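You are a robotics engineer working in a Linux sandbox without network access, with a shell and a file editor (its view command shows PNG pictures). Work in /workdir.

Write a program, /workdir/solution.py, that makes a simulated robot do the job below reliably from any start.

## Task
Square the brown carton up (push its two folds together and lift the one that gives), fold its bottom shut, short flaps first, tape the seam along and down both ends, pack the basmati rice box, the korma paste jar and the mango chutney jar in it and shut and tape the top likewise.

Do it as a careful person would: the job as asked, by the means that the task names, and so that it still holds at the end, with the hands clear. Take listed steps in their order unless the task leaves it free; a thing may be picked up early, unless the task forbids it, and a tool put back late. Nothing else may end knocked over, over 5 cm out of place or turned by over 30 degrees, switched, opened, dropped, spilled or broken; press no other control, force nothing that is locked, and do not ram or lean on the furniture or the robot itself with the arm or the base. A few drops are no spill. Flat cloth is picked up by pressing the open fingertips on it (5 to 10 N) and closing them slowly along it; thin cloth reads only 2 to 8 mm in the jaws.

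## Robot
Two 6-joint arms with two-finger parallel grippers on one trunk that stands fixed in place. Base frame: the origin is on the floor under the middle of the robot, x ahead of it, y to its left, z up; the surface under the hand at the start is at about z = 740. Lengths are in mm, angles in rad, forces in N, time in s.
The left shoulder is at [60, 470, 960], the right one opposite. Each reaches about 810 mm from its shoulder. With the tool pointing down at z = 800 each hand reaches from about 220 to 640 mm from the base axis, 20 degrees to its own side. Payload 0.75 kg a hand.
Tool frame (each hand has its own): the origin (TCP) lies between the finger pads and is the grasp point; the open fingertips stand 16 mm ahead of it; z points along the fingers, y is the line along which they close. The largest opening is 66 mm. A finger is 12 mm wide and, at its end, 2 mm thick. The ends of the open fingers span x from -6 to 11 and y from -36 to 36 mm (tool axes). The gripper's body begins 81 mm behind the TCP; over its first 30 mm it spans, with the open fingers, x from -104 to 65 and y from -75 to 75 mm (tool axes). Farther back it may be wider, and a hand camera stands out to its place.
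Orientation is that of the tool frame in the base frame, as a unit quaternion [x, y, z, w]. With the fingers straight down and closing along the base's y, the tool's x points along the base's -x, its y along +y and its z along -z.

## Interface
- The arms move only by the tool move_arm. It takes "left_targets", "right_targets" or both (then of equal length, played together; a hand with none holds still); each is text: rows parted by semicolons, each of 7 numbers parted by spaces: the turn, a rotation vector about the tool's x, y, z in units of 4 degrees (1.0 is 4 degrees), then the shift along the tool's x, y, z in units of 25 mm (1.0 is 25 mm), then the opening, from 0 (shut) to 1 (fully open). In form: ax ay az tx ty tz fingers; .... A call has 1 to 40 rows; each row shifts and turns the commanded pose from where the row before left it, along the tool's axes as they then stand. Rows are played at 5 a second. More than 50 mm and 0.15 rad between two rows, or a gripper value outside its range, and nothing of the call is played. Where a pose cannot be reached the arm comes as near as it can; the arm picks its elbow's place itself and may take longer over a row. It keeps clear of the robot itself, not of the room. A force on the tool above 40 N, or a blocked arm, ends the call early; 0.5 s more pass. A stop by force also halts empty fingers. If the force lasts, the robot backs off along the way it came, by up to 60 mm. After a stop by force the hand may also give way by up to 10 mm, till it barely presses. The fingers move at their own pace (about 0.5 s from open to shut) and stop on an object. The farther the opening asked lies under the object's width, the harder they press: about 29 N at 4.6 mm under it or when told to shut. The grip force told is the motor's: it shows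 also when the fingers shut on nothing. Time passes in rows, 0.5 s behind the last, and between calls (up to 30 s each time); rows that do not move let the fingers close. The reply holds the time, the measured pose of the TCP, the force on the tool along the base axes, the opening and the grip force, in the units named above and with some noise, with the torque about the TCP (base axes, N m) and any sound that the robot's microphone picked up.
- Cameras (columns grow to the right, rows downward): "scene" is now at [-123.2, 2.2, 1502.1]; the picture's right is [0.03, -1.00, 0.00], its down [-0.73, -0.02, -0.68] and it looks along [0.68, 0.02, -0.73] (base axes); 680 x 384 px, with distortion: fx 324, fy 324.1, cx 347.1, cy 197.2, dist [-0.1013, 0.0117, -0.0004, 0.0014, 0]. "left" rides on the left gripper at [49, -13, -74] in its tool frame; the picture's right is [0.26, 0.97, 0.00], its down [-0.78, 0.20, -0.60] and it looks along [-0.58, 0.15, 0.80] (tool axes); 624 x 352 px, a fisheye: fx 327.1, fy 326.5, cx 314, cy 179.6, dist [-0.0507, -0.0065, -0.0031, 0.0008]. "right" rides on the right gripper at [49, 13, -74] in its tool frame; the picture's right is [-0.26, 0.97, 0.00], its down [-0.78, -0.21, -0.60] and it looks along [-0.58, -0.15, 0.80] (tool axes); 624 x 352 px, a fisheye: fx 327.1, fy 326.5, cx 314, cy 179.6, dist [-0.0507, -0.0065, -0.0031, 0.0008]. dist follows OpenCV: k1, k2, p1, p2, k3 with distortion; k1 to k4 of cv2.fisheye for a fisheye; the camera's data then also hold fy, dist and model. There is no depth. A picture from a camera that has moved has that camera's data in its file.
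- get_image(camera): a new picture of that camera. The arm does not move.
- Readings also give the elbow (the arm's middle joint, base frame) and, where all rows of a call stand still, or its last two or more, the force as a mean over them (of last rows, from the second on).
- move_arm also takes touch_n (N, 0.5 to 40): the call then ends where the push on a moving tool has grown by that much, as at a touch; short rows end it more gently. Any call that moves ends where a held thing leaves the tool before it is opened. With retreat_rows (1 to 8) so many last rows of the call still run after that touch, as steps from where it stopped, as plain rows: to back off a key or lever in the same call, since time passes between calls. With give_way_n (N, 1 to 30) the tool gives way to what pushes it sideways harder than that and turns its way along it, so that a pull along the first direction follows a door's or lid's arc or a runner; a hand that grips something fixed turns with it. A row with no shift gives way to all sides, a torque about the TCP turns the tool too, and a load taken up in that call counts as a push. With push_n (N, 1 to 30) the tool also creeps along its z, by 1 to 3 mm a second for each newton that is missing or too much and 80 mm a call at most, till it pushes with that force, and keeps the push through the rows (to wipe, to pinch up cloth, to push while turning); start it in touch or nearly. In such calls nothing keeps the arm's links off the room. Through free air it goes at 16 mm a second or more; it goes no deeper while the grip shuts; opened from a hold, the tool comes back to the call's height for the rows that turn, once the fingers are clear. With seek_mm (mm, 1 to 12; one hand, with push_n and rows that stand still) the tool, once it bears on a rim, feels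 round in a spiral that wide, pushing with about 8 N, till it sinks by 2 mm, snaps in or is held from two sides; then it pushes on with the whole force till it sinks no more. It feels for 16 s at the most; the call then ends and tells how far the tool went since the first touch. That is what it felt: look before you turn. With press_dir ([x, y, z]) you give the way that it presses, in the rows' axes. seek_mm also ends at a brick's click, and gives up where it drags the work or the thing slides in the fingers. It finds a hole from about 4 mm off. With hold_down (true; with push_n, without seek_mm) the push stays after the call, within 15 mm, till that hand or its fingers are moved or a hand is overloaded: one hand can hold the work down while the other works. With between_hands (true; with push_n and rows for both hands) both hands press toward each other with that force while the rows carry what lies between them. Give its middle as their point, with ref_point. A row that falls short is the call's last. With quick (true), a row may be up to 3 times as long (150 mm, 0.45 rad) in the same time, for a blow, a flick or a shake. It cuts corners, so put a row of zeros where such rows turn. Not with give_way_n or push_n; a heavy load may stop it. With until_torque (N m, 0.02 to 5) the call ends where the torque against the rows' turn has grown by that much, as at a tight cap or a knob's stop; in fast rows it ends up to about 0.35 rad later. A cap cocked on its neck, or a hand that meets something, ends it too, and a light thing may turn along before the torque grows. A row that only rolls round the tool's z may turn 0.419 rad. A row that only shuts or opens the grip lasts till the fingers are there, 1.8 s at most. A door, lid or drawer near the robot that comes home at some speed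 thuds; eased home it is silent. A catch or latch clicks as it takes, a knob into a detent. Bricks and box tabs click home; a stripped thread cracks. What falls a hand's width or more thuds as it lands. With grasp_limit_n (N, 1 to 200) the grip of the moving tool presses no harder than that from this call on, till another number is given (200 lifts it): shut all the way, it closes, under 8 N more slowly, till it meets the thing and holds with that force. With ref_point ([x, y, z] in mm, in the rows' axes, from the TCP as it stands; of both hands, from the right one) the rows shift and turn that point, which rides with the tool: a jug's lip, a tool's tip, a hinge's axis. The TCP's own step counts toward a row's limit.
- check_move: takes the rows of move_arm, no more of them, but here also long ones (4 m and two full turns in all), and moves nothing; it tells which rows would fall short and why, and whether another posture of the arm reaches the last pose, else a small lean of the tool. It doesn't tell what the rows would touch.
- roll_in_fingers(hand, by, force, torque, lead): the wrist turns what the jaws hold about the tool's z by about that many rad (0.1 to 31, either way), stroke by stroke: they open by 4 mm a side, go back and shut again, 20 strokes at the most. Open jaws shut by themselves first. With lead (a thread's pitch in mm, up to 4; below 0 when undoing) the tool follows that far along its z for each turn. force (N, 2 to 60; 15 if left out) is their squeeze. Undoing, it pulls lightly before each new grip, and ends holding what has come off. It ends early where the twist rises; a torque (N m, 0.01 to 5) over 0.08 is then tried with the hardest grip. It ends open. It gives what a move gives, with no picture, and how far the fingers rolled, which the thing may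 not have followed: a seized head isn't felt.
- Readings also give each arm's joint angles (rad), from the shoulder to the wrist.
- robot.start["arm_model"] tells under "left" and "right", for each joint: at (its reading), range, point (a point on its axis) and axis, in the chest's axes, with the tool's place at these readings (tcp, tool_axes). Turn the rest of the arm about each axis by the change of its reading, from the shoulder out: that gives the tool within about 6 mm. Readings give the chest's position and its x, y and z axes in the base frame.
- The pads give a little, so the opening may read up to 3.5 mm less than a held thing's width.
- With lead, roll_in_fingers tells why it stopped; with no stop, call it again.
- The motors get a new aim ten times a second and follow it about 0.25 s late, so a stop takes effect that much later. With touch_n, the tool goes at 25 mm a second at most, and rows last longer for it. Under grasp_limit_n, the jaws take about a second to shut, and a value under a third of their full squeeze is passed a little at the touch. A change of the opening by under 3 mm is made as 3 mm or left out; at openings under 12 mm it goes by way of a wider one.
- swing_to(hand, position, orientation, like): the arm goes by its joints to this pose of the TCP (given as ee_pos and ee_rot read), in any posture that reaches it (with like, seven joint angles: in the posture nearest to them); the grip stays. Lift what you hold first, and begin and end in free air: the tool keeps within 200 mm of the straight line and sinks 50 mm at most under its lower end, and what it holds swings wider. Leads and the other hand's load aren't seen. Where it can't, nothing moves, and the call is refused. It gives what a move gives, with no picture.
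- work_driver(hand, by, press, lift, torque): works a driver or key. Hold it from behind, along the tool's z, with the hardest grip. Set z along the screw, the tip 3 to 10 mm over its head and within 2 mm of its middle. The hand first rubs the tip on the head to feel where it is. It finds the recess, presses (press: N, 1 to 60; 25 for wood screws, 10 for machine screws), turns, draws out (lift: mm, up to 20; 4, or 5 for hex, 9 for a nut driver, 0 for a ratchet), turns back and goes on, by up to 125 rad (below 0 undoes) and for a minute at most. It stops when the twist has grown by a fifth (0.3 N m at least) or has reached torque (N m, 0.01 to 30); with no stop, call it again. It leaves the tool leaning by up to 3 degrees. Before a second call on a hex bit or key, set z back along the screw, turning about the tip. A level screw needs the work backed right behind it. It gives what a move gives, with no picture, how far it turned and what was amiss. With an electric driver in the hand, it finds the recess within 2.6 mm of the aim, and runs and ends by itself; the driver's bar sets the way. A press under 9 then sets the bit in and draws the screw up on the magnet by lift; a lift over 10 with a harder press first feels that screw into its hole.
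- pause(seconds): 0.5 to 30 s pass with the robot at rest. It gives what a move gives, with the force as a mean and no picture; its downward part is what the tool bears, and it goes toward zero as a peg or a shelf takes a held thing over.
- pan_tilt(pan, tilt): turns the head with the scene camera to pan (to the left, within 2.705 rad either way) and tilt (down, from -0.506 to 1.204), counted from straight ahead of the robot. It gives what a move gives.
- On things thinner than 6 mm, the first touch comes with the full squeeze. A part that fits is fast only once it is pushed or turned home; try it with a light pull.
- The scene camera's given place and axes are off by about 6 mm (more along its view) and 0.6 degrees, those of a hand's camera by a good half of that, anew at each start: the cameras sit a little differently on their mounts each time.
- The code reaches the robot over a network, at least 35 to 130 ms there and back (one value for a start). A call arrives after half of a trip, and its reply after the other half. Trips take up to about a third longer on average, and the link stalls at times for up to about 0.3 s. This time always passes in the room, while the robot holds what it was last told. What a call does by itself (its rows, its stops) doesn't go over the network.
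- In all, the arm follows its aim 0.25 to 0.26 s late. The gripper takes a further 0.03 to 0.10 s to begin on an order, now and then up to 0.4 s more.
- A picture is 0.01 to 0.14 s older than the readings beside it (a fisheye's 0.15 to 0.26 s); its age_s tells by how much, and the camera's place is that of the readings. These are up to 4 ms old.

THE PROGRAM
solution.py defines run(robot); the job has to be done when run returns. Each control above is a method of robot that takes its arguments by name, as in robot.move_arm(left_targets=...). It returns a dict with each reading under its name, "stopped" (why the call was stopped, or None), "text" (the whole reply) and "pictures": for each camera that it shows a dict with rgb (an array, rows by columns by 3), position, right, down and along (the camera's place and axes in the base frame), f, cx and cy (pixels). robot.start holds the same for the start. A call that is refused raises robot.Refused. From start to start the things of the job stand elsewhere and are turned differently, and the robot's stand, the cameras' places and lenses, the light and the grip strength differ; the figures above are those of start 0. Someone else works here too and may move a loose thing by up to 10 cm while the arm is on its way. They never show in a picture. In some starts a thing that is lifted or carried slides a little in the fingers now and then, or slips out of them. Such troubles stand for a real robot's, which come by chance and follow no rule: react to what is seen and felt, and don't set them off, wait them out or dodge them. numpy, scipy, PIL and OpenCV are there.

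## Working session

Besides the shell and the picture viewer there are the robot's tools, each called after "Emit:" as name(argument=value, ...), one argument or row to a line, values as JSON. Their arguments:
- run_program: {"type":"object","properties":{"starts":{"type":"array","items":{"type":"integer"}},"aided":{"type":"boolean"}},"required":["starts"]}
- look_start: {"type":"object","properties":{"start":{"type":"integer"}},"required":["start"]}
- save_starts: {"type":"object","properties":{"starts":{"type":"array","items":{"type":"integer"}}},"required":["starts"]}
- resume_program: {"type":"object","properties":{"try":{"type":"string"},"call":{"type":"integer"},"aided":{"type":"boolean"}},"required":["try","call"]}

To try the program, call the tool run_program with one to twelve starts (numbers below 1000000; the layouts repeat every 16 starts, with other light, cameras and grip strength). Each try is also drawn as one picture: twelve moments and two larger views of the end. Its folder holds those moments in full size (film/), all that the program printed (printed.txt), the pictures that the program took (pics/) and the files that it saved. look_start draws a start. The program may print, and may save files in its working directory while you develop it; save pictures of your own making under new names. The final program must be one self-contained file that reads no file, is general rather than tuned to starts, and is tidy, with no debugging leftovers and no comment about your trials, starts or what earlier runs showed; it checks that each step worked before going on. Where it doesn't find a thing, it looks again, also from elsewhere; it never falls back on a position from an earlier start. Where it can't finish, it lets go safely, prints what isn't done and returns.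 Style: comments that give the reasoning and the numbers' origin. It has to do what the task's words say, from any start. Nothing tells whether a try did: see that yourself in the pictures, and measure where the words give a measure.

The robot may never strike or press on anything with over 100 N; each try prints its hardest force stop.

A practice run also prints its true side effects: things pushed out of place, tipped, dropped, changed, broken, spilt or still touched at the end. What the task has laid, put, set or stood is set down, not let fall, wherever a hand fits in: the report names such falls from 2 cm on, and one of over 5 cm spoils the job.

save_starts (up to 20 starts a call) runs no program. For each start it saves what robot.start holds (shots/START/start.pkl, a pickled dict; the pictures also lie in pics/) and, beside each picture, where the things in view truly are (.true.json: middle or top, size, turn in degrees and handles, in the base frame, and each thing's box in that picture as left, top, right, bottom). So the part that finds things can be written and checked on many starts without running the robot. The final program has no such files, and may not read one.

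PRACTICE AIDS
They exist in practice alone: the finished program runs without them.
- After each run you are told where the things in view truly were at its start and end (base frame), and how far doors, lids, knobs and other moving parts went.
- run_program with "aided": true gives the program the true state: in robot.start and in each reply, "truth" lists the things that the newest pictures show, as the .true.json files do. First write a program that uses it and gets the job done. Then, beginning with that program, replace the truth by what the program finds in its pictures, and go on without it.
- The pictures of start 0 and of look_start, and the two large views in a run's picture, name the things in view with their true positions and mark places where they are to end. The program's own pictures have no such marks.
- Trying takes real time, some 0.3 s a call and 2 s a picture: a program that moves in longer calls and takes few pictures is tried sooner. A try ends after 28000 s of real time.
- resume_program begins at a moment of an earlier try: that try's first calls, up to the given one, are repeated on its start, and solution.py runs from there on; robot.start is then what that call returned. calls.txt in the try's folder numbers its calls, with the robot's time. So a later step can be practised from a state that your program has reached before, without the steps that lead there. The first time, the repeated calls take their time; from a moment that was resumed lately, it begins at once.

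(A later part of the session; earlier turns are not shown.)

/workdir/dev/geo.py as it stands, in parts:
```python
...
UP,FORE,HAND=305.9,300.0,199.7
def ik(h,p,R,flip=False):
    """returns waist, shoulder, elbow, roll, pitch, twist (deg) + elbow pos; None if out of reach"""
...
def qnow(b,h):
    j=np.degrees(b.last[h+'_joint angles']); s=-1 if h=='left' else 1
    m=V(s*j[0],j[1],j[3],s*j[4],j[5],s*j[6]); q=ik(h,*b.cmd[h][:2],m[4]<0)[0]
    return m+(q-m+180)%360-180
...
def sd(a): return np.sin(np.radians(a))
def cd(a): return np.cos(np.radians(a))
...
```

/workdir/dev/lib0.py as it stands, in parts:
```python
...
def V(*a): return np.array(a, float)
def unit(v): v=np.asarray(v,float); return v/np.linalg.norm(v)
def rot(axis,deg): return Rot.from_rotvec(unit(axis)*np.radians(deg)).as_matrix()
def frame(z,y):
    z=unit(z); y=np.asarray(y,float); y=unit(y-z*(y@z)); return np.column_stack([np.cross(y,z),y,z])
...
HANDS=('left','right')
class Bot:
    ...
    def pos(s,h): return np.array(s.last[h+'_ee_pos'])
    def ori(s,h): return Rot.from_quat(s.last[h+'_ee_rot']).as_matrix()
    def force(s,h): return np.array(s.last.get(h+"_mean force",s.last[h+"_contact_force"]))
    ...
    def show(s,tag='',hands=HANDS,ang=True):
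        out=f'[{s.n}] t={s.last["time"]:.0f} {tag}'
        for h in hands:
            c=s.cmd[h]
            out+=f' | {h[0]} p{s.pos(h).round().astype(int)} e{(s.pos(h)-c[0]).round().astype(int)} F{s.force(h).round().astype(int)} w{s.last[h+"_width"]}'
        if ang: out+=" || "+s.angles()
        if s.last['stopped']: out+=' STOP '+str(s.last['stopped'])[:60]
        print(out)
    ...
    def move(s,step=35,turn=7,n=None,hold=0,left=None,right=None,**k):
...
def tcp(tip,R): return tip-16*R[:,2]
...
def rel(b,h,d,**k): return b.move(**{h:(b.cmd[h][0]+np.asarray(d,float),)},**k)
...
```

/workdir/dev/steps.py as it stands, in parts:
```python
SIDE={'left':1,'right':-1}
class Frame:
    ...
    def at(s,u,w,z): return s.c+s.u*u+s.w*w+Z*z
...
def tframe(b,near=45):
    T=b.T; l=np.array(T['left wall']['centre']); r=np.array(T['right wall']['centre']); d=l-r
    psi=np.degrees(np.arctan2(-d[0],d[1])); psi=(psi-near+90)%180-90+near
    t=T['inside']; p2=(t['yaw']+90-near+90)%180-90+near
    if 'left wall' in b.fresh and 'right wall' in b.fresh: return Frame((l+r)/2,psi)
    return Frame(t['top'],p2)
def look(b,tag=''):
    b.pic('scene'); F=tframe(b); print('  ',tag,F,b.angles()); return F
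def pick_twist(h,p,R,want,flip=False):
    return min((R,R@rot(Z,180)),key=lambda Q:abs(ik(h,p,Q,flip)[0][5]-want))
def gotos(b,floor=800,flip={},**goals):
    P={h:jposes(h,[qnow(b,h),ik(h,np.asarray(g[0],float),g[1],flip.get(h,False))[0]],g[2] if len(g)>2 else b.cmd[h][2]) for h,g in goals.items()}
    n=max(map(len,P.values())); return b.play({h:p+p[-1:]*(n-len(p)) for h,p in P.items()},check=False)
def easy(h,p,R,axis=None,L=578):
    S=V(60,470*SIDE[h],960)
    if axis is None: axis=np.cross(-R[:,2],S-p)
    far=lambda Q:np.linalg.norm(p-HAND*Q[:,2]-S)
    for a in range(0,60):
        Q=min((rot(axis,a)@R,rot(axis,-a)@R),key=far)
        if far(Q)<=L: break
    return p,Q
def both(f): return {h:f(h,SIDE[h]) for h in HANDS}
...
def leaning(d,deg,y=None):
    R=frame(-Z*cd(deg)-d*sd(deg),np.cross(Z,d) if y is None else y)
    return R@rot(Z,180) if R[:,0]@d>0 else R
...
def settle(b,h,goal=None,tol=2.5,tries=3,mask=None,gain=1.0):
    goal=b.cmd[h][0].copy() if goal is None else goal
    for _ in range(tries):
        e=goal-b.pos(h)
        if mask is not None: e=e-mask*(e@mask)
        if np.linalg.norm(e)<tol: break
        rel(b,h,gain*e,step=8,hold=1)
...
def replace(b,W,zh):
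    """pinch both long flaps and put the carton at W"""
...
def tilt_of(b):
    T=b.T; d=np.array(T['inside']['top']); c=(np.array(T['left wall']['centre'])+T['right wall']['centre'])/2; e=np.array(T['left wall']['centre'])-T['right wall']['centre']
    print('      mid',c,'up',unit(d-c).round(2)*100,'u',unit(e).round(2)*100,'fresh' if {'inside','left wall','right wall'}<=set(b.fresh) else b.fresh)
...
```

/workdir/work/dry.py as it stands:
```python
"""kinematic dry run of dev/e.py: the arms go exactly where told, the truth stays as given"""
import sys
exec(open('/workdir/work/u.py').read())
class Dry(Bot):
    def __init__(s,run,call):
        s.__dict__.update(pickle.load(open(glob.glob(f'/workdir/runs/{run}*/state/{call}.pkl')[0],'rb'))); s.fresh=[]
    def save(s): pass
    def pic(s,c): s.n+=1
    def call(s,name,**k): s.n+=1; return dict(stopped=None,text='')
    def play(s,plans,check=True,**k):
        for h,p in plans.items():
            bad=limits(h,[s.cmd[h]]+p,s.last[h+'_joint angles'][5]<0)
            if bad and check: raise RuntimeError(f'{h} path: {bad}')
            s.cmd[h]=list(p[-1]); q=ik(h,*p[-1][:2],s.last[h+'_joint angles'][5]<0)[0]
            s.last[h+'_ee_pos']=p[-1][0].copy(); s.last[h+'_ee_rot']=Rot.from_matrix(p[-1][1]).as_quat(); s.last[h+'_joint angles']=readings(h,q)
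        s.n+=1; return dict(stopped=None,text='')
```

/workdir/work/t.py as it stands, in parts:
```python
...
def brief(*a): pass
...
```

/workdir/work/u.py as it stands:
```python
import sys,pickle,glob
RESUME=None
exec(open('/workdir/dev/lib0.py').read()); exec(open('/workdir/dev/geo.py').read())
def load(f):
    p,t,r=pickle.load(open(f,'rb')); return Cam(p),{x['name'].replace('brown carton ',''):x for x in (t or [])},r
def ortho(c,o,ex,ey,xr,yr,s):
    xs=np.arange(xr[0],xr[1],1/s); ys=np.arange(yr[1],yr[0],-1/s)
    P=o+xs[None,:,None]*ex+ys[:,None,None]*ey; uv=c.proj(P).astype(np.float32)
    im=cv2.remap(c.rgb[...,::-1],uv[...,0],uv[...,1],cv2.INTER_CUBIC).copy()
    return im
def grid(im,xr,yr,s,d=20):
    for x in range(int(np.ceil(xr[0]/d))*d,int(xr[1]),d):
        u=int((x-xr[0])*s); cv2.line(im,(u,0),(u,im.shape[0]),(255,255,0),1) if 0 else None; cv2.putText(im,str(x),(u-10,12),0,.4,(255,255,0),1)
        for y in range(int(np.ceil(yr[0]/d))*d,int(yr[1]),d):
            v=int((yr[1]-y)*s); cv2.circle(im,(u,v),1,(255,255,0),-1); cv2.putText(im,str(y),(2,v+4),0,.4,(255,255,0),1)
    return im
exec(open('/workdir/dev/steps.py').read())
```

```bash
cd /workdir; cat > dev/e.py <<'E'
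def end_pose(F,h,w,z,gap,lean=45):
    s=SIDE[h]; d=unit(s*F.u+(.4*F.w if s>0 else -.3*F.w)); R=leaning(d,lean); p=tcp(F.at(s*(113.5+gap),w,z),R)
    return p,pick_twist(h,p,R,0),0
def tumble(b,F,sq=-17,z0=843,w0=-52):
    P=lambda *a:both(lambda h,s:end_pose(F,h,*a))
    gotos(b,**P(w0,960,40)); b.move(**P(w0,z0,22),step=15,hold=1)
    for h in HANDS: settle(b,h,end_pose(F,h,w0,z0,15)[0])
    off={h:b.cmd[h][0]-end_pose(F,h,w0,z0,15)[0] for h in HANDS}; print(off,b.n)
    def go(*a,**k):
        G=P(*a); b.move(**{h:(G[h][0]+off[h],*G[h][1:]) for h in HANDS},**k); b.pic('scene'); b.show(a); tilt_of(b)
        print('        tips',[((b.pos(h)+16*b.ori(h)[:,2]-F.c)@np.column_stack([F.u,F.w,Z])) for h in HANDS],[round(b.force(h)@F.u) for h in HANDS])
    go(w0,z0,sq,step=5,hold=2)
    for w,z in ((-50,15),(-45,30),(-35,50),(-15,75),(15,100)): go(w,z0+z,sq,step=5)
    go(20,885,sq,step=8); go(20,868,sq,step=5,hold=1)
    go(20,872,25,step=8); go(20,980,40,step=15)
def pinch_pose(F,w,z,pitch,u=0):
    a=F.w*cd(pitch)-Z*sd(pitch); return F.at(u,w,z),frame(a,np.cross(F.u,a))
def run(robot):
    b=Bot(robot); zt=919; F=look(b)
    tumble(b,F); brief(b,'front top flap','back top flap')
E
python3 - <<'E'
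exec(open('/workdir/work/dry.py').read()); exec(open('/workdir/dev/e.py').read())
b=Dry('068',187); F=Frame((361,-59),59)
for h in HANDS:
    for a in ((-52,960,40),(-52,843,22),(15,943,-17),(20,868,-17),(20,980,40)):
        p,R,_=end_pose(F,h,*a); print(h,a,ik(h,p,R)[0],p-HAND*R[:,2])
E
./mk dev/e.py 068 187
```

```text
left (-52, 960, 40) [-82.3   9.3 107.1  44.2  30.  -61.9] [ 110.4   97.  1112.5]
left (-52, 843, 22) [-80.2  24.1 111.3  81.4  19.2  78.9] [125.9  87.7 995.5]
left (15, 943, -17) [-68.8   9.8 110.2  35.5  19.6 -45.4] [ 193.8  125.1 1095.5]
left (20, 868, -17) [-68.2  17.9 115.6  76.9  11.1 -87.6] [ 196.4  129.3 1020.5]
left (20, 980, 40) [-74.3  -1.4 116.9  36.   26.1 -48.7] [ 147.5  158.7 1132.5]
right (-52, 960, 40) [ 18.9  40.3  56.8  41.4 101.   68.1] [ 568.4 -295.4 1112.5]
right (-52, 843, 22) [20.4 45.6 70.3 41.2 85.8 56.8] [ 553.  -286.2  995.5]
right (15, 943, -17) [27.9 46.9 48.  43.6 96.6 76.3] [ 554.1 -208.7 1095.5]
right (20, 868, -17) [28.1 52.  52.9 43.3 89.2 69.6] [ 556.7 -204.4 1020.5]Traceback (most recent call last):
  File "<stdin>", line 5, in <module>
  File "<string>", line 3, in end_pose
  File "<string>", line 15, in pick_twist
  File "<string>", line 15, in <lambda>
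TypeError: 'NoneType' object is not subscriptable
```

```bash
cd /workdir; python3 - <<'E'
s=open('dev/e.py').read()
s=s.replace("""    s=SIDE[h]; d=unit(s*F.u+(.4*F.w if s>0 else -.3*F.w)); R=leaning(d,lean); p=tcp(F.at(s*(113.5+gap),w,z),R)
    return p,pick_twist(h,p,R,0),0""","""    s=SIDE[h]; d=unit(s*F.u+(0 if s>0 else -.5*F.w)); R=leaning(d,lean)@rot(Z,90 if s>0 else 0); p=tcp(F.at(s*(113.5+gap),w,z),R)
    return p,R,0""").replace('lean=45','lean=35').replace('go(20,980,40','go(0,960,35').replace("P(w0,960,40)","P(w0,955,35)")
open('dev/e.py','w').write(s)
exec(open('/workdir/work/dry.py').read()); exec(open('/workdir/dev/e.py').read())
b=Dry('068',187); F=Frame((361,-59),59)
for h in HANDS:
    print(qnow(b,h))
    for a in ((-52,955,35),(-52,843,22),(15,943,-17),(20,868,-17),(20,872,25),(0,960,35)):
        p,R,_=end_pose(F,h,*a); print(h,a,ik(h,p,R)[0],p-HAND*R[:,2])
E
./mk dev/e.py 068 187
```

```text
[-38.9  32.3  66.7 -45.6  81.4  94.2]
left (-52, 955, 35) [ -84.6   18.2   90.2   34.6   54.5 -159.8] [ 100.9   36.6 1131.7]
left (-52, 843, 22) [ -83.3   29.1   96.2   44.2   40.6 -173.1] [ 112.    29.9 1019.7]
left (15, 943, -17) [ -73.4   16.3   95.5   32.7   45.8 -150.9] [ 180.    67.3 1119.7]
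left (20, 868, -17) [ -72.9   22.4  102.1   41.5   35.3 -162.1] [ 182.5   71.6 1044.7]
left (20, 872, 25) [ -77.1   17.3  109.5   44.7   35.9 -169.1] [ 146.5   93.2 1048.7]
left (0, 960, 35) [ -80.1   10.6  100.3   34.5   50.  -157.3] [ 127.7   81.2 1136.7]
[-14.7   1.1 150.7 128.3  22.1  31.6]
right (-52, 955, 35) [21.6 31.5 68.6 34.3 87.8 75.4] [ 527.9 -284.5 1131.7]
right (-52, 843, 22) [22.8 37.7 80.4 36.4 72.5 65.8] [ 516.7 -277.8 1019.7]
right (15, 943, -17) [30.5 38.5 58.7 35.1 85.2 84.3] [ 517.8 -200.3 1119.7]
right (20, 868, -17) [30.8 43.5 64.2 36.1 76.5 78.3] [ 520.4 -196.  1044.7]
right (20, 872, 25) [27.  48.4 54.2 35.1 82.8 78.3] [ 556.4 -217.6 1048.7]
right (0, 960, 35) [24.9 42.1 49.  34.7 93.4 83.2] [ 554.6 -239.9 1136.7]
```

```bash
cd /workdir; sed -i 's/rot(Z,90 if s>0 else 0)/rot(Z,-90 if s>0 else 0)/' dev/e.py; ./mk dev/e.py 068 187
```

```text
(no output)
```

Emit:
resume_program(
  try="068_start10",
  call=187,
  aided=true,
)

```text
start 10: the program ran to its end; ended at 324 s after 28 calls; force stops 0; side effects: none; picture: runs/072_start10/film.png
truly, at the start (base frame, mm): brown carton middle [445.0, -55.0, 742.0], turned -90.0 degrees; basmati rice box middle [572.0, 280.0, 773.0], turned 40.0 degrees; brown carton inside top [400.0, -55.0, 818.0], turned -90.0 degrees; korma paste jar middle [610.0, 165.0, 773.0], turned 123.0 degrees; mango chutney jar middle [447.0, 241.0, 773.0], turned -113.0 degrees; brown carton left bottom flap middle [360.0, -20.0, 748.0], turned to 0.0 degrees (shut 90.0, open 0.0); brown carton front bottom flap middle [356.0, -55.0, 742.0], turned to 0.0 degrees (shut 90.0, open 0.0); lid middle [447.0, 241.0, 802.0], turned -113.0 degrees; brown carton left wall middle [445.0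, -20.0, 748.0], turned to 2.0 degrees (shut 90.0, open 0.0); brown carton back bottom flap middle [356.0, -205.0, 751.0], turned to 0.0 degrees (shut 90.0, open 0.0); brown carton back wall middle [445.0, -205.0, 751.0], turned to 178.0 degrees (shut 90.0, open 0.0); brown carton left top flap middle [530.0, -20.0, 748.0], turned to 0.0 degrees (shut 90.0, open 0.0); brown carton front top flap middle [534.0, -55.0, 742.0], turned to 0.0 degrees (shut 90.0, open 0.0); gold star middle [445.0, 395.0, 777.0], turned -90.0 degrees; brown carton back top flap middle [534.0, -205.0, 751.0], turned to 0.0 degrees (shut 90.0, open 0.0); wooden bead middle [380.0, 456.0, 752.0], turned 90.0 degrees
truly, at the end (base frame, mm): brown carton middle [341.0, -81.0, 895.0], turned -32.0 degrees; basmati rice box middle [572.0, 280.0, 773.0], turned 40.0 degrees; korma paste jar middle [610.0, 165.0, 773.0], turned 123.0 degrees; mango chutney jar middle [447.0, 241.0, 773.0], turned -113.0 degrees; brown carton left wall middle [248.0, -22.0, 818.0], turned to 88.7 degrees (shut 90.0, open 0.0); brown carton right wall middle [437.0, -142.0, 819.0], turned to 88.7 degrees (shut 90.0, open 0.0); brown carton left bottom flap middle [305.0, -3.0, 819.0], turned to 89.6 degrees (shut 90.0, open 0.0); brown carton right bottom flap middle [429.0, -82.0, 818.0], turned to 89.7 degrees (shut 90.0, open 0.0); brown carton left top flap middle [201.0, -93.0, 818.0], turned to -1.3 degrees (shut 90.0, open 0.0); brown carton front bottom flap middle [368.0, -38.0, 857.0], turned to 88.9 degrees (shut 90.0, open 0.0); brown carton right top flap middle [391.0, -213.0, 819.0], turned to 0.9 degrees (shut 90.0, open 0.0); brown carton front top flap middle [293.0, -156.0, 894.0], turned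 to 1.5 degrees (shut 90.0, open 0.0); brown carton back bottom flap middle [371.0, -40.0, 780.0], turned to 89.1 degrees (shut 90.0, open 0.0); carton leaflet middle [732.0, -130.0, 873.0], turned -90.0 degrees; brown carton back wall middle [343.0, -83.0, 742.0], turned to 91.3 degrees (shut 90.0, open 0.0); brown carton back top flap middle [296.0, -158.0, 742.0], turned to 1.1 degrees (shut 90.0, open 0.0)
truly, parts that move: brown carton left bottom flap turns from 90 (shut) to 0 (open) degrees: 0 at the start, 0 to 89.6 on the way, 89.6 at the end; brown carton front bottom flap turns from 90 (shut) to 0 (open) degrees: 0 at the start, 0 to 88.9 on the way, 88.9 at the end; brown carton left wall turns from 90 (shut) to 0 (open) degrees: 2 at the start, 2 to 88.7 on the way, 88.7 at the end; brown carton back bottom flap turns from 90 (shut) to 0 (open) degrees: 0 at the start, 0 to 89.1 on the way, 89.1 at the end; brown carton back wall turns from 90 (shut) to 0 (open) degrees: 178 at the start, 91.3 to 178 on the way, 91.3 at the end; brown carton left top flap turns from 90 (shut) to 0 (open) degrees: 0 at the start, -1.3 to 0 on the way, -1.3 at the end; brown carton front top flap turns from 90 (shut) to 0 (open) degrees: 0 at the start, 0 to 1.5 on the way, 1.5 at the end; brown carton back top flap turns from 90 (shut) to 0 (open) degrees: 0 at the start, -0.9 to 2 on the way, 1.1 at the end
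```

```bash
cd /workdir; cat $(ls -dt runs/*/|head -1)log.txt | cut -c1-230
```

```text
    c[361. -59.] psi58.9 bbf=89 btf=2 fbf=89 ftf=1 lbf=90 ltf=-1 lw=89 rtf=1 rw=89
{'left': array([ 3.4, -4.4, -3.1]), 'right': array([-9.1,  1.6,  1.5])} 195
[197] t=307 (-52, 843, -17) | l p[220 -54 852] e[-27   0  -1] F[-9 17  2] w0.0 | r p[ 445 -181  862] e[ 33 -22   5] F[21  1  0] w0.0 || bbf=89 btf=-1 fbf=89 ftf=1 lbf=90 ltf=-1 lw=89 rtf=1 rw=89
      mid [343.  -74.  867.5] up [ -4.   0. 100.] u [-96.  29.  -1.] fresh
        tips [array([114.3, -68.4, 839. ]), array([-127.3,  -57. ,  849.3])] [17, -18]
[199] t=309 (-50, 858, -17) | l p[220 -51 852] e[-28   1 -16] F[-7  6 -6] w0.0 | r p[ 443 -180  872] e[ 29 -23   0] F[ 7 -5 -6] w0.0 || bbf=89 btf=-1 fbf=89 ftf=1 lbf=90 ltf=-1 lw=89 rtf=1 rw=89
      mid [341.5 -71.5 872. ] up [ -8.   3. 100.] u [-95.  31.  -5.] fresh
        tips [array([116.4, -66. , 838.7]), array([-124.8,  -57.4,  859.1])] [9, -8]
[201] t=310 (-45, 873, -17) | l p[222 -49 865] e[-28  -2 -18] F[-6 -6 -7] w0.0 | r p[ 446 -176  888] e[ 30 -23   1] F[ 7 -4 -6] w0.0 || bbf=89 btf=-1 fbf=89 ftf=1 lbf=90 ltf=-1 lw=89 rtf=1 rw=89
      mid [345.5 -65.5 880.5] up [-1. 17. 99.] u [-95.  31.  -3.] fresh
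        tips [array([115.3, -63.2, 851.6]), array([-125.2,  -52. ,  875.4])] [2, -8]
[203] t=312 (-35, 893, -17) | l p[228 -43 888] e[-27  -4 -15] F[ -4 -10  -6] w0.0 | r p[ 453 -169  909] e[ 32 -24   1] F[ 4 -6 -6] w0.0 || bbf=89 btf=-1 fbf=89 ftf=1 lbf=90 ltf=-1 lw=89 rtf=1 rw=89
      mid [355.  -56.5 891. ] up [11. 39. 91.] u [-95.  32.   3.] fresh
        tips [array([113.2, -54.7, 874.1]), array([-127.6,  -42.3,  895.7])] [-1, -6]
[205] t=314 (-15, 918, -17) | l p[244 -27 914] e[-22  -5 -14] F[ -4 -10  -5] w0.0 | r p[ 465 -150  945] e[ 33 -22  12] F[ -8 -10  -2] w0.0 || bbf=89 btf=-1 fbf=89 ftf=2 lbf=90 ltf=-1 lw=89 rtf=1 rw=89
      mid [361.5 -69.5 871.5] up [-2. 45. 89.] u [-86.  51.  -0.] ['brown carton', 'basmati rice box', 'korma paste jar', 'mango chutney jar', 'left wall', 'left top flap', 'right top flap', 'right wall', 'left bottom flap', 'fron
        tips [array([107.8, -32.8, 900.4]), array([-128.2,  -19.9,  931.5])] [-2, 2]
[207] t=316 (15, 943, -17) | l p[262   0 942] e[-19  -4 -11] F[ -3 -10  -5] w0.0 | r p[ 483 -125  968] e[ 36 -23  10] F[-10 -11  -3] w0.0 || bbf=89 btf=-1 fbf=89 ftf=2 lbf=90 ltf=-1 lw=89 rtf=1 rw=89
      mid [379.  -44.  897.5] up [ 40.  78. -48.] u [-86.  51.   1.] fresh
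        tips [array([106. ,  -0.8, 928.1]), array([-130.6,   10.6,  954.8])] [-3, 2]
[209] t=318 (20, 885, -17) | l p[265   7 898] e[-19  -1   3] F[-6  2  3] w0.0 | r p[ 485 -120  915] e[ 36 -22  16] F[ 8 -3  4] w0.0 || bbf=89 btf=-1 fbf=89 ftf=2 lbf=90 ltf=-1 lw=89 rtf=1 rw=89
      mid [379.  -37.5 848.5] up [ 40.  77. -50.] u [-85.  52.   5.] fresh
        tips [array([107.4,   6.7, 884.7]), array([-130.1,   16.3,  902.2])] [6, -8]
[211] t=320 (20, 868, -17) | l p[266   6 882] e[-19  -3   4] F[-6  2  4] w0.0 | r p[ 486 -119  901] e[ 36 -21  18] F[ 8 -3  6] w0.0 || bbf=89 btf=-1 fbf=89 ftf=2 lbf=90 ltf=-1 lw=89 rtf=1 rw=89
      mid [380.5 -38.5 835.5] up [ 41.  77. -48.] u [-86.  52.   2.] fresh
        tips [array([106.3,   5.9, 868.5]), array([-130.2,   17.4,  887.5])] [6, -9]
[213] t=322 (20, 872, 25) | l p[246  33 878] e[-3  3 -4] F[ 3 -9 -5] w0.0 | r p[ 498 -117  897] e[13  3 11] F[-17  -9  -1] w0.0 || bbf=89 btf=1 fbf=89 ftf=2 lbf=90 ltf=-1 lw=89 rtf=1 rw=89
      mid [342.5 -82.  818.5] up [59. 81. -5.] u [-84.  54.  -0.] ['brown carton', 'basmati rice box', 'korma paste jar', 'mango chutney jar', 'left wall', 'left bottom flap', 'right wall', 'left top flap', 'front bottom flap', 'r
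        tips [array([137.7,  19.6, 865.1]), array([-138.8,   25.5,  884.3])] [-8, 10]
[215] t=324 (0, 960, 35) | l p[228  21 960] e[ -1   3 -10] F[ 1 -2 -6] w0.0 | r p[ 500 -140  966] e[16  2 -9] F[ 3  2 -5] w0.0 || bbf=89 btf=1 fbf=89 ftf=2 lbf=90 ltf=-1 lw=89 rtf=1 rw=89
      mid [342.5 -82.  818.5] up [59. 81. -5.] u [-84.  54.  -0.] ['brown carton', 'basmati rice box', 'korma paste jar', 'mango chutney jar', 'left wall', 'right wall', 'left bottom flap', 'left top flap', 'front bottom flap', 'r
        tips [array([146. ,   0. , 946.9]), array([-152. ,    6.4,  953. ])] [-1, -2]
      front top flap  {'centre': [293.0, -156.0, 894.0], 'handles': [[277.0, -181.0, 894.0]], 'axis': [0.84, -0.54, 0.0], 'pivot': [314.0, -124.0, 895.0], 'now': 1.5}
      back top flap  {'centre': [296.0, -158.0, 742.0], 'handles': [[280.0, -183.0, 743.0]], 'axis': [-0.84, 0.54, 0.0], 'pivot': [316.0, -126.0, 742.0], 'now': 1.1}
```

```bash
cd /workdir; cat work/cm.py; cat runs/072_start10/calls.txt | tail -30 | cut -c1-150 | head -12; python3 work/cm.py 190 130 520 384 1.3 4
```

```text
import cv2,numpy as np,glob,sys,os
# cm.py x0 y0 x1 y1 scale cols [names...]: cropped sheet of the newest run's scene pictures
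x0,y0,x1,y1=map(int,sys.argv[1:5]); sc=float(sys.argv[5]); n=int(sys.argv[6])
d=max(glob.glob('/workdir/runs/*/'),key=os.path.getmtime)
fs=sorted(glob.glob(d+'p/*s.png'))
if len(sys.argv)>7: fs=[f for f in fs if str(int(os.path.basename(f)[:-5])) in sys.argv[7:]]
ims=[cv2.resize(cv2.imread(f)[y0:y1,x0:x1],None,fx=sc,fy=sc,interpolation=cv2.INTER_CUBIC) for f in fs]
for i,f in zip(ims,fs): cv2.putText(i,os.path.basename(f)[:-4],(5,20),0,.6,(255,255,255),2)
while len(ims)%n: ims.append(ims[0]*0)
cv2.imwrite('/workdir/work/m.png',np.vstack([np.hstack(ims[i:i+n]) for i in range(0,len(ims),n)]))
186 291.5 s move_arm
187 291.6 s get_image
188 291.6 s get_image
189 296.7 s move_arm
190 299.1 s move_arm
191 300.2 s move_arm
192 301.2 s move_arm
193 302.8 s move_arm
194 303.9 s move_arm
195 304.9 s move_arm
196 307.3 s move_arm
197 307.4 s get_image
```

View /workdir/work/m.png

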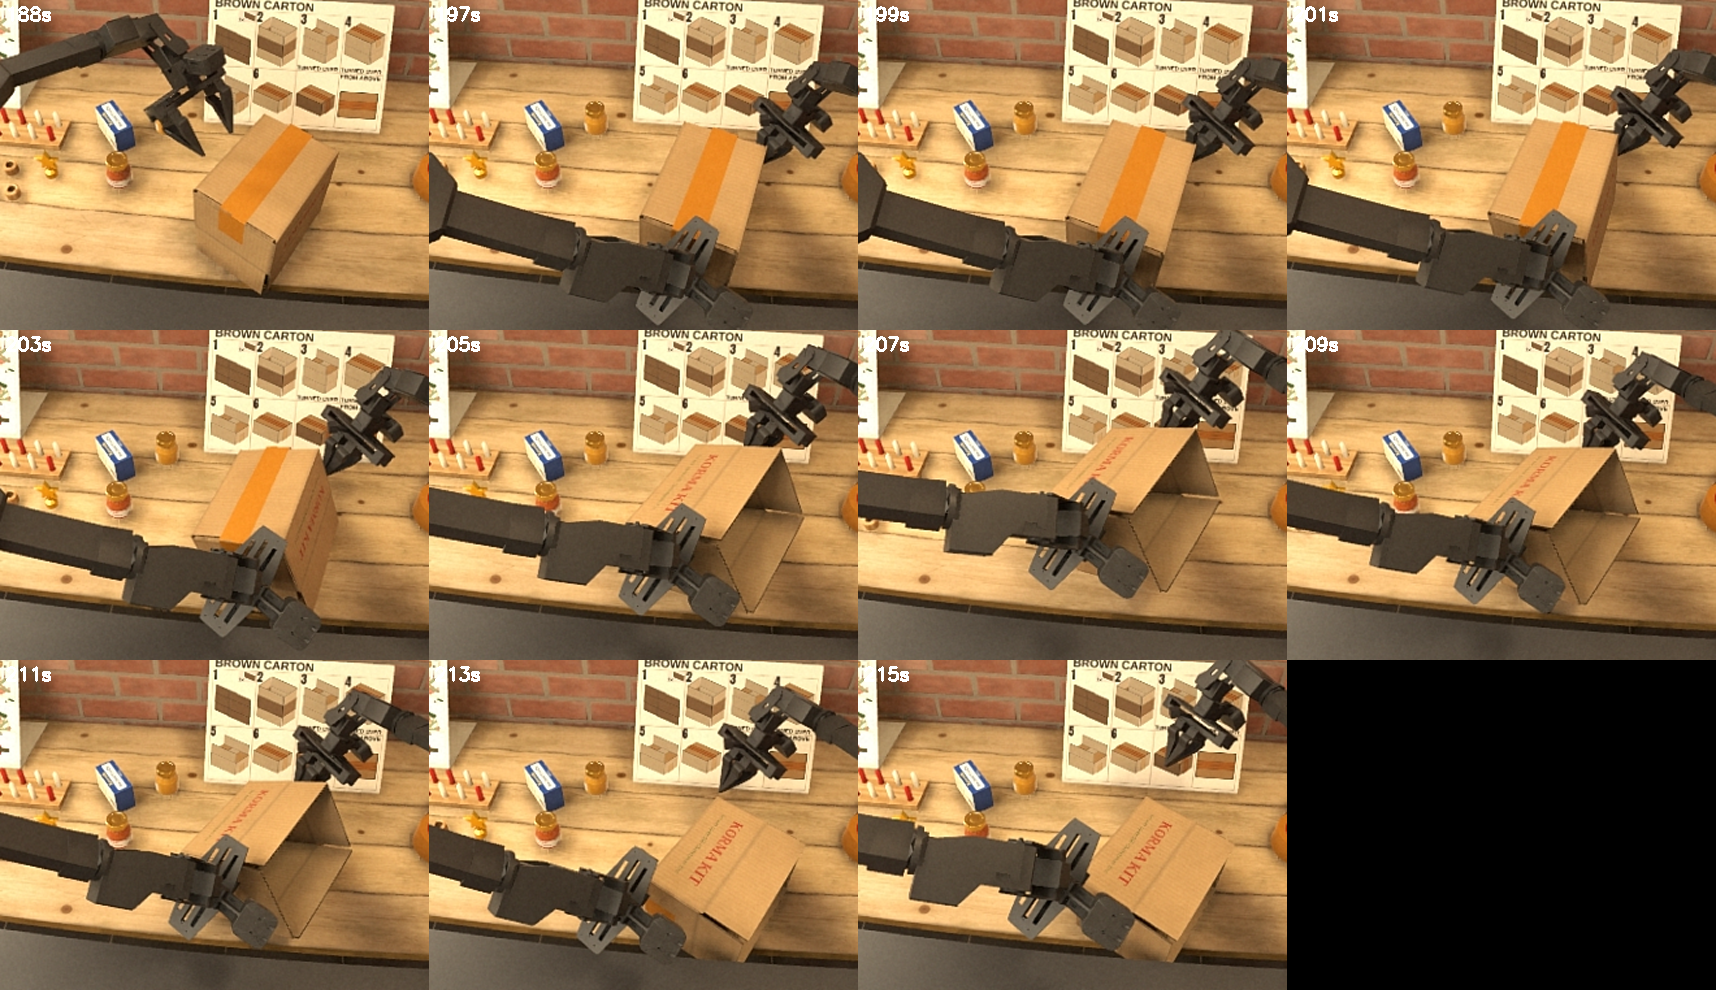

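```bash
cd /workdir; cat >> dev/steps.py <<'E'
def pinch_pose(F,w,z,pitch,beta=-30,u=0,flip=False):
    a=F.w*cd(pitch)-Z*sd(pitch); R=frame(a,np.cross(F.u,a))@rot(Y,beta)
    return F.at(u,w,z),R@rot(Z,180) if flip else R
def splay_pose(F,h,d,half,zh,a,r=56,inn=0,up=0,lean=12):
    s=SIDE[h]; R=leaning(s*d,lean); p=tcp(F.c+s*d*(half+r*sd(a)-(5+inn)*cd(a))+Z*(zh+r*cd(a)+(5+inn)*sd(a)+up),R)
    return p,R
E
python3 - <<'E'
exec(open('/workdir/work/dry.py').read())
F=Frame((342,-82),58); W=Frame((355,-68),58)
for beta in (-35,0,35):
  for fl in (0,1):
    print(beta,fl)
    for G,a in ((F,(-150,935,40)),(F,(-108,895,40)),(F,(-60,960,55)),(W,(40,990,80)),(W,(76,903,80))):
        p,R=pinch_pose(G,*a,beta=beta,flip=fl); q=ik('right',p,R); print('   ',q and q[0],p-HAND*R[:,2],R[:,0].round(1))
E
```

```text
-35 0
    [ 21.9  -2.  139.7  74.6  59.8 165.5] [ 293.2 -376.2 1040.2] [ 0.9 -0.1 -0.4]
    [ 26.9  10.2 134.3  82.4  55.4 158.3] [ 315.5 -340.6 1000.2] [ 0.9 -0.1 -0.4]
    [  33.5    7.8  113.4   56.4   59.4 -156.6] [ 357.6 -273.2 1094. ] [ 0.9 -0.2 -0.5]
    [  41.4   37.8   54.    36.2   90.1 -110.3] [ 458.3 -118.9 1151.1] [ 0.7 -0.3 -0.6]
    [  42.4   50.1   48.    36.4   84.4 -113.2] [ 477.4  -88.3 1064.1] [ 0.7 -0.3 -0.6]
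-35 1
    [ 21.9  -2.  139.7  74.6  59.8 -14.5] [ 293.2 -376.2 1040.2] [-0.9  0.1  0.4]
    [ 26.9  10.2 134.3  82.4  55.4 -21.7] [ 315.5 -340.6 1000.2] [-0.9  0.1  0.4]
    [ 33.5   7.8 113.4  56.4  59.4  23.4] [ 357.6 -273.2 1094. ] [-0.9  0.2  0.5]
    [41.4 37.8 54.  36.2 90.1 69.7] [ 458.3 -118.9 1151.1] [-0.7  0.3  0.6]
    [42.4 50.1 48.  36.4 84.4 66.8] [ 477.4  -88.3 1064.1] [-0.7  0.3  0.6]
0 0
    [ 47.2 -19.9 151.5  97.3   8.3 165.6] [ 181.4 -338.9 1063.4] [ 0.8 -0.5  0. ]
    [ 49.2  -3.8 146.9 152.   14.4 111.6] [ 203.7 -303.3 1023.4] [ 0.8 -0.5  0. ]
    [  51.7   -3.7  121.5    7.8   27.6 -102.1] [ 249.5 -230.  1123.6] [ 0.8 -0.5  0. ]
    [ 53.8  30.5  59.8   0.7  79.8 -94.3] [ 357.8  -63.5 1186.7] [ 0.8 -0.5 -0. ]
    [ 54.1  41.4  57.4   0.7  71.3 -94.1] [ 376.9  -33.  1099.7] [ 0.8 -0.5 -0. ]
0 1
    [ 47.2 -19.9 151.5  97.3   8.3 -14.4] [ 181.4 -338.9 1063.4] [-0.8  0.5 -0. ]
    [ 49.2  -3.8 146.9 152.   14.4 -68.4] [ 203.7 -303.3 1023.4] [-0.8  0.5 -0. ]
    [ 51.7  -3.7 121.5   7.8  27.6  77.9] [ 249.5 -230.  1123.6] [-0.8  0.5 -0. ]
    [53.8 30.5 59.8  0.7 79.8 85.7] [ 357.8  -63.5 1186.7] [-0.8  0.5  0. ]
    [54.1 41.4 57.4  0.7 71.3 85.9] [ 376.9  -33.  1099.7] [-0.8  0.5  0. ]
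35 0
    [ 79.7  -7.5 146.1 -84.8  50.2  13.5] [  99.  -254.8 1040.2] [ 0.5 -0.8  0.4]
    [ 76.3   6.6 140.2 -94.6  48.1  24.3] [ 121.2 -219.2 1000.2] [ 0.5 -0.8  0.4]
    [ 72.    4.1 118.3 -59.4  51.1 -27.8] [ 163.3 -151.8 1094. ] [ 0.5 -0.7  0.5]
    [ 66.6  33.6  61.4 -36.4  82.9 -74.3] [ 264.     2.5 1151.1] [ 0.6 -0.5  0.6]
    [ 66.1  45.8  56.2 -37.1  76.9 -70.4] [ 283.1   33.1 1064.1] [ 0.6 -0.5  0.6]
35 1
    [  79.7   -7.5  146.1  -84.8   50.2 -166.5] [  99.  -254.8 1040.2] [-0.5  0.8 -0.4]
    [  76.3    6.6  140.2  -94.6   48.1 -155.7] [ 121.2 -219.2 1000.2] [-0.5  0.8 -0.4]
    [ 72.    4.1 118.3 -59.4  51.1 152.2] [ 163.3 -151.8 1094. ] [-0.5  0.7 -0.5]
    [ 66.6  33.6  61.4 -36.4  82.9 105.7] [ 264.     2.5 1151.1] [-0.6  0.5 -0.6]
    [ 66.1  45.8  56.2 -37.1  76.9 109.6] [ 283.1   33.1 1064.1] [-0.6  0.5 -0.6]
```

```bash
cd /workdir; cat > dev/e.py <<'E'
def upright(b,W):
    b.pic('scene'); f=b.T['front top flap']; piv=np.array(f['pivot']); w=unit((piv-f['centre'])*[1,1,0]); F=Frame(piv,np.degrees(np.arctan2(w[1],w[0])))
    P=lambda G,*a:pinch_pose(G,*a,beta=-22,flip=True)
    b.move(left=(b.cmd['left'][0]+V(40,120,40),)); rel(b,'right',[0,-30,30])
    gotos(b,right=(*P(F,-110,985,45),1)); b.move(right=P(F,-105,912,40),hold=1); settle(b,'right'); b.show('before',['right'])
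    rel(b,'right',48*F.w-12*Z,step=10,hold=1); b.move(right=(None,None,0),hold=4); b.pic('scene'); b.show('pinched',['right']); tilt_of(b)
    M=Frame((F.c+W.c)/2,(F.psi+W.psi)/2)
    for G,a in ((F,(-35,945,55)),(W,(50,950,80)),(W,(76,935,86)),(W,(76,900,86))):
        b.move(right=P(G,*a),step=12,turn=4,hold=1); b.pic('scene'); b.show(a,['right']); tilt_of(b)
    b.move(right=(None,None,.6),hold=3); b.move(right=easy('right',b.cmd['right'][0]+55*Z,b.cmd['right'][1]),step=12)
def splay(b,F,d,half,zh,top=90):
    def P(*a,**k):
        def f(h,s):
            p,R=splay_pose(F,h,d,half,zh,*a,**k); R=R@rot(Z,tw[h]); return (*easy(h,p,R,L=588),0)
        return both(f)
    tw={h:min((0,180),key=lambda t:abs(ik(h,*easy(h,splay_pose(F,h,d,half,zh,0)[0],splay_pose(F,h,d,half,zh,0)[1]@rot(Z,t)))[0][5])) for h in HANDS}; print(tw)
    gotos(b,**P(0,inn=15,up=50)); b.move(**P(0,inn=15),step=12,hold=1); b.pic('scene'); b.show('in')
    for a in (15,35,55,75,top,top+12):
        b.move(**P(a),step=8,hold=a>top)
        if a>50: b.pic('scene'); b.show(a); print('     ',tframe(b))
    for a in (70,40): b.move(**P(a,inn=10),step=10)
    b.move(**P(0,inn=0,up=50),step=15)
def run(robot):
    b=Bot(robot); W=Frame((355,-62),58)
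    upright(b,W); F=look(b,'upright'); print(b.n); brief(b,'front top flap','left top flap','inside')
    splay(b,F,F.u,110,841); F=look(b,'short'); splay(b,F,F.w,75,845); F=look(b,'long'); print(b.n)
E
python3 - <<'E'
exec(open('/workdir/work/dry.py').read()); exec(open('/workdir/dev/e.py').read())
b=Dry('072',215); b.fresh=list(b.T); W=Frame((355,-62),58)
upright(b,W); splay(b,W,W.u,110,841); splay(b,W,W.w,75,845)
E
./mk dev/e.py 072 215
```

```text
[220] t=324 before | r p[ 256 -212  912] e[0 0 0] F[ 3  2 -5] w0.0 || bbf=89 btf=1 fbf=89 ftf=2 lbf=90 ltf=-1 lw=89 rbf=90 rtf=1 rw=89
[223] t=324 pinched | r p[ 283 -172  900] e[0 0 0] F[ 3  2 -5] w0.0 || bbf=89 btf=1 fbf=89 ftf=2 lbf=90 ltf=-1 lw=89 rbf=90 rtf=1 rw=89
      mid [342.5 -82.  818.5] up [59. 81. -5.] u [-84.  54.  -0.] fresh
[225] t=324 (-35, 945, 55) | r p[ 295 -153  945] e[0 0 0] F[ 3  2 -5] w0.0 || bbf=89 btf=1 fbf=89 ftf=2 lbf=90 ltf=-1 lw=89 rbf=90 rtf=1 rw=89
      mid [342.5 -82.  818.5] up [59. 81. -5.] u [-84.  54.  -0.] fresh
[227] t=324 (50, 950, 80) | r p[381 -20 950] e[0 0 0] F[ 3  2 -5] w0.0 || bbf=89 btf=1 fbf=89 ftf=2 lbf=90 ltf=-1 lw=89 rbf=90 rtf=1 rw=89
      mid [342.5 -82.  818.5] up [59. 81. -5.] u [-84.  54.  -0.] fresh
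[229] t=324 (76, 935, 86) | r p[395   2 935] e[0 0 0] F[ 3  2 -5] w0.0 || bbf=89 btf=1 fbf=89 ftf=2 lbf=90 ltf=-1 lw=89 rbf=90 rtf=1 rw=89
      mid [342.5 -82.  818.5] up [59. 81. -5.] u [-84.  54.  -0.] fresh
[231] t=324 (76, 900, 86) | r p[395   2 900] e[0 0 0] F[ 3  2 -5] w0.0 || bbf=89 btf=1 fbf=89 ftf=2 lbf=90 ltf=-1 lw=89 rbf=90 rtf=1 rw=89
      mid [342.5 -82.  818.5] up [59. 81. -5.] u [-84.  54.  -0.] fresh
{'left': 180, 'right': 0}
[236] t=324 in | l p[276 -13 913] e[0 0 0] F[ 1 -2 -6] w0.0 | r p[ 434 -111  913] e[0 0 0] F[ 3  2 -5] w0.0 || bbf=89 btf=1 fbf=89 ftf=2 lbf=90 ltf=-1 lw=89 rbf=90 rtf=1 rw=89Traceback (most recent call last):
  File "<stdin>", line 3, in <module>
  File "<string>", line 19, in splay
  File "<string>", line 79, in move
    a = empty(shape, dtype, order, device=device)
TypeError: expected a sequence of integers or a single integer, got 'False'
```

```bash
cd /workdir; sed -i 's/hold=a>top/hold=int(a>top)/; s/def splay(b,F,d,half,zh,top=90)/def splay(b,F,d,half,zh,lean=12,top=85)/; s/zh,\*a,\*\*k); R=R@/zh,*a,lean=lean,**k); R=R@/; s/F.w,75,845)/F.w,75,845,24)/' dev/e.py; python3 - <<'E' | grep -v '^\[\|mid'
exec(open('/workdir/work/dry.py').read()); exec(open('/workdir/dev/e.py').read())
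b=Dry('072',215); b.fresh=list(b.T); W=Frame((355,-62),58)
upright(b,W); splay(b,W,W.u,110,841); splay(b,W,W.w,75,845,24)
E
./mk dev/e.py 072 215
```

```text
{'left': 180, 'right': 0}
      c[342.5 -82. ] psi57.6
      c[342.5 -82. ] psi57.6
      c[342.5 -82. ] psi57.6
      c[342.5 -82. ] psi57.6
{'left': 180, 'right': 180}
      c[342.5 -82. ] psi57.6
      c[342.5 -82. ] psi57.6
      c[342.5 -82. ] psi57.6
      c[342.5 -82. ] psi57.6
```

Emit:
resume_program(
  try="072_start10",
  call=215,
  aided=true,
)

```text
start 10: the program ran to its end; ended at 343 s after 14 calls; force stops 0; side effects: kit carton front top is still touched; picture: runs/073_start10/film.png
truly, at the start (base frame, mm): brown carton middle [445.0, -55.0, 742.0], turned -90.0 degrees; basmati rice box middle [572.0, 280.0, 773.0], turned 40.0 degrees; brown carton inside top [400.0, -55.0, 818.0], turned -90.0 degrees; korma paste jar middle [610.0, 165.0, 773.0], turned 123.0 degrees; mango chutney jar middle [447.0, 241.0, 773.0], turned -113.0 degrees; brown carton left bottom flap middle [360.0, -20.0, 748.0], turned to 0.0 degrees (shut 90.0, open 0.0); brown carton front bottom flap middle [356.0, -55.0, 742.0], turned to 0.0 degrees (shut 90.0, open 0.0); lid middle [447.0, 241.0, 802.0], turned -113.0 degrees; brown carton left wall middle [445.0, -20.0, 748.0], turned to 2.0 degrees (shut 90.0, open 0.0); brown carton back bottom flap middle [356.0, -205.0, 751.0], turned to 0.0 degrees (shut 90.0, open 0.0); brown carton back wall middle [445.0, -205.0, 751.0], turned to 178.0 degrees (shut 90.0, open 0.0); brown carton left top flap middle [530.0, -20.0, 748.0], turned to 0.0 degrees (shut 90.0, open 0.0); brown carton front top flap middle [534.0, -55.0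, 742.0], turned to 0.0 degrees (shut 90.0, open 0.0); gold star middle [445.0, 395.0, 777.0], turned -90.0 degrees; brown carton back top flap middle [534.0, -205.0, 751.0], turned to 0.0 degrees (shut 90.0, open 0.0); wooden bead middle [380.0, 456.0, 752.0], turned 90.0 degrees
truly, at the end (base frame, mm): brown carton middle [428.0, 8.0, 827.0], turned -30.0 degrees; basmati rice box middle [572.0, 280.0, 773.0], turned 40.0 degrees; brown carton inside top [395.0, -47.0, 766.0], turned -30.0 degrees; korma paste jar middle [610.0, 165.0, 773.0], turned 123.0 degrees; mango chutney jar middle [447.0, 241.0, 773.0], turned -113.0 degrees; brown carton front top flap middle [420.0, -5.0, 914.0], turned to -9.3 degrees (shut 90.0, open 0.0); brown carton left top flap middle [284.0, -18.0, 891.0], turned to -1.3 degrees (shut 90.0, open 0.0); brown carton right top flap middle [477.0, -131.0, 892.0], turned to 0.9 degrees (shut 90.0, open 0.0); brown carton back top flap middle [344.0, -140.0, 877.0], turned to 1.2 degrees (shut 90.0, open 0.0); brown carton left wall middle [295.0, -1.0, 809.0], turned to 88.7 degrees (shut 90.0, open 0.0); brown carton front bottom flap middle [415.0, -14.0, 768.0], turned to 88.8 degrees (shut 90.0, open 0.0); brown carton right wall middle [488.0, -114.0, 809.0], turned to 88.7 degrees (shut 90.0, open 0.0); brown carton left bottom flap middle [334.0, -10.0, 763.0], turned to 89.6 degrees (shut 90.0, open 0.0); brown carton back wall middle [355.0, -123.0, 791.0], turned to 91.3 degrees (shut 90.0, open 0.0); brown carton right bottom flap middle [460.0, -86.0, 763.0], turned to 89.7 degrees (shut 90.0, open 0.0); brown carton back bottom flap middle [380.0, -80.0, 750.0], turned to 89.1 degrees (shut 90.0, open 0.0)
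truly, parts that move: brown carton left bottom flap turns from 90 (shut) to 0 (open) degrees: 0 at the start, 0 to 89.6 on the way, 89.6 at the end; brown carton front bottom flap turns from 90 (shut) to 0 (open) degrees: 0 at the start, 0 to 88.9 on the way, 88.8 at the end; brown carton left wall turns from 90 (shut) to 0 (open) degrees: 2 at the start, 2 to 88.7 on the way, 88.7 at the end; brown carton back bottom flap turns from 90 (shut) to 0 (open) degrees: 0 at the start, 0 to 89.1 on the way, 89.1 at the end; brown carton back wall turns from 90 (shut) to 0 (open) degrees: 178 at the start, 91.3 to 178 on the way, 91.3 at the end; brown carton left top flap turns from 90 (shut) to 0 (open) degrees: 0 at the start, -1.3 to 0 on the way, -1.3 at the end; brown carton front top flap turns from 90 (shut) to 0 (open) degrees: 0 at the start, -37.7 to 1.5 on the way, -9.3 at the end; brown carton back top flap turns from 90 (shut) to 0 (open) degrees: 0 at the start, -0.9 to 2 on the way, 1.2 at the end
```

```bash
cd /workdir; cat $(ls -dt runs/*/|head -1)log.txt | cut -c1-230 | sed 's/bbf=89//;s/fbf=89//;s/lbf=90//;s/rbf=90//;s/lw=89//;s/rw=89//'; python3 work/cm.py 190 130 520 384 1.0 5
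```

```text
[221] t=332 before | r p[ 257 -213  913] e[17  1 20] F[ 2 -1  4] w65.9 ||  btf=1  ftf=2  ltf=-1  rtf=1 
[224] t=336 pinched | r p[ 280 -173  904] e[13  1 23] F[-5 -5  8] w18.0 ||  btf=1   ltf=-1  rtf=1 
      mid [344.  -79.  818.5] up [59. 81. -5.] u [-85.  53.  -0.] ['brown carton', 'basmati rice box', 'korma paste jar', 'front top flap', 'left top flap', 'right top flap', 'back top flap', 'left wall', 'front bottom flap', 'rig
[226] t=338 (-35, 945, 55) | r p[ 309 -153  963] e[14  1 18] F[-7 -3  0] w4.3 ||  btf=1  ftf=-38  ltf=-1  rtf=1 
      mid [360.5 -80.  824. ] up [ 45.  89. -12.] u [-87.  49.   0.] ['brown carton', 'basmati rice box', 'korma paste jar', 'front top flap', 'left top flap', 'right top flap', 'front bottom flap', 'left wall', 'back top flap', '
[228] t=342 (50, 950, 80) | r p[396 -18 962] e[14  1 12] F[-14 -15  -5] w2.2 ||  btf=1  ftf=-10  ltf=-1   rtf=1 
      mid [384.5 -63.5 814. ] up [ 12.  30. -94.] u [-87.  49.   0.] fresh
    >> right hand out of reach, approached as far as the arm can: row 3 (row 3: the arm is stretched; short by 7.0 mm and 0.035 rad)
Traceback (most recent call last):
  File "solution.py", line 438, in run
    try: _run(robot)
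         ~~~~^^^^^^^
  File "solution.py", line 432, in run
    upright(b,W); F=look(b,'upright'); print(b.n); brief(b,'front top flap','left top flap','inside')
    ~~~~~~~^^^^^
  File "solution.py", line 416, in upright
    b.move(right=P(G,*a),step=12,turn=4,hold=1); b.pic('scene'); b.show(a,['right']); tilt_of(b)
    ~~~~~~^^^^^^^^^^^^^^^^^^^^^^^^^^^^^^^^^^^^^
  File "solution.py", line 81, in move
    return s.play(plans,**k)
           ~~~~~~^^^^^^^^^^^
  File "solution.py", line 60, in play
    s.save(); raise RuntimeError('fell short')
              ^^^^^^^^^^^^^^^^^^^^^^^^^^^^^^^^
RuntimeError: fell short
```

View /workdir/work/m.png

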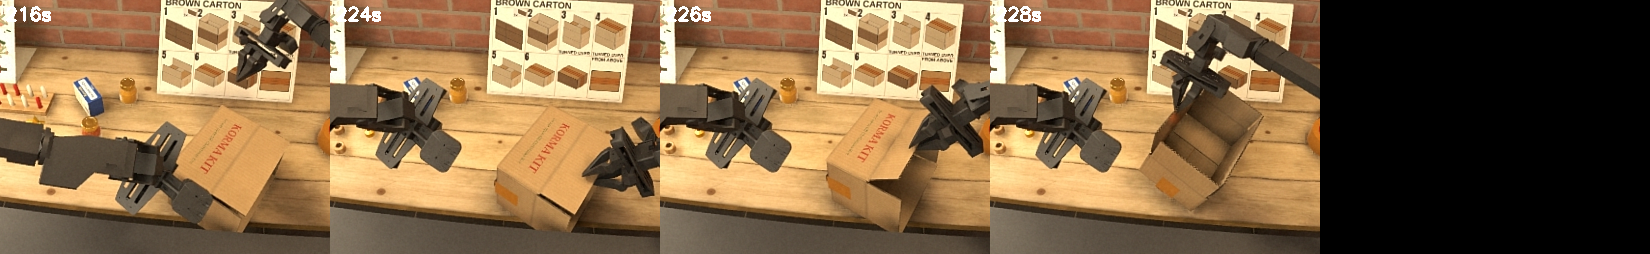

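```bash
cd /workdir; sed -i 's/(W,(50,950,80)),(W,(76,935,86)),(W,(76,900,86))/(W,(45,955,76)),(W,(70,895,76))/' dev/e.py; ./mk dev/e.py 072 215
```

```text
(no output)
```

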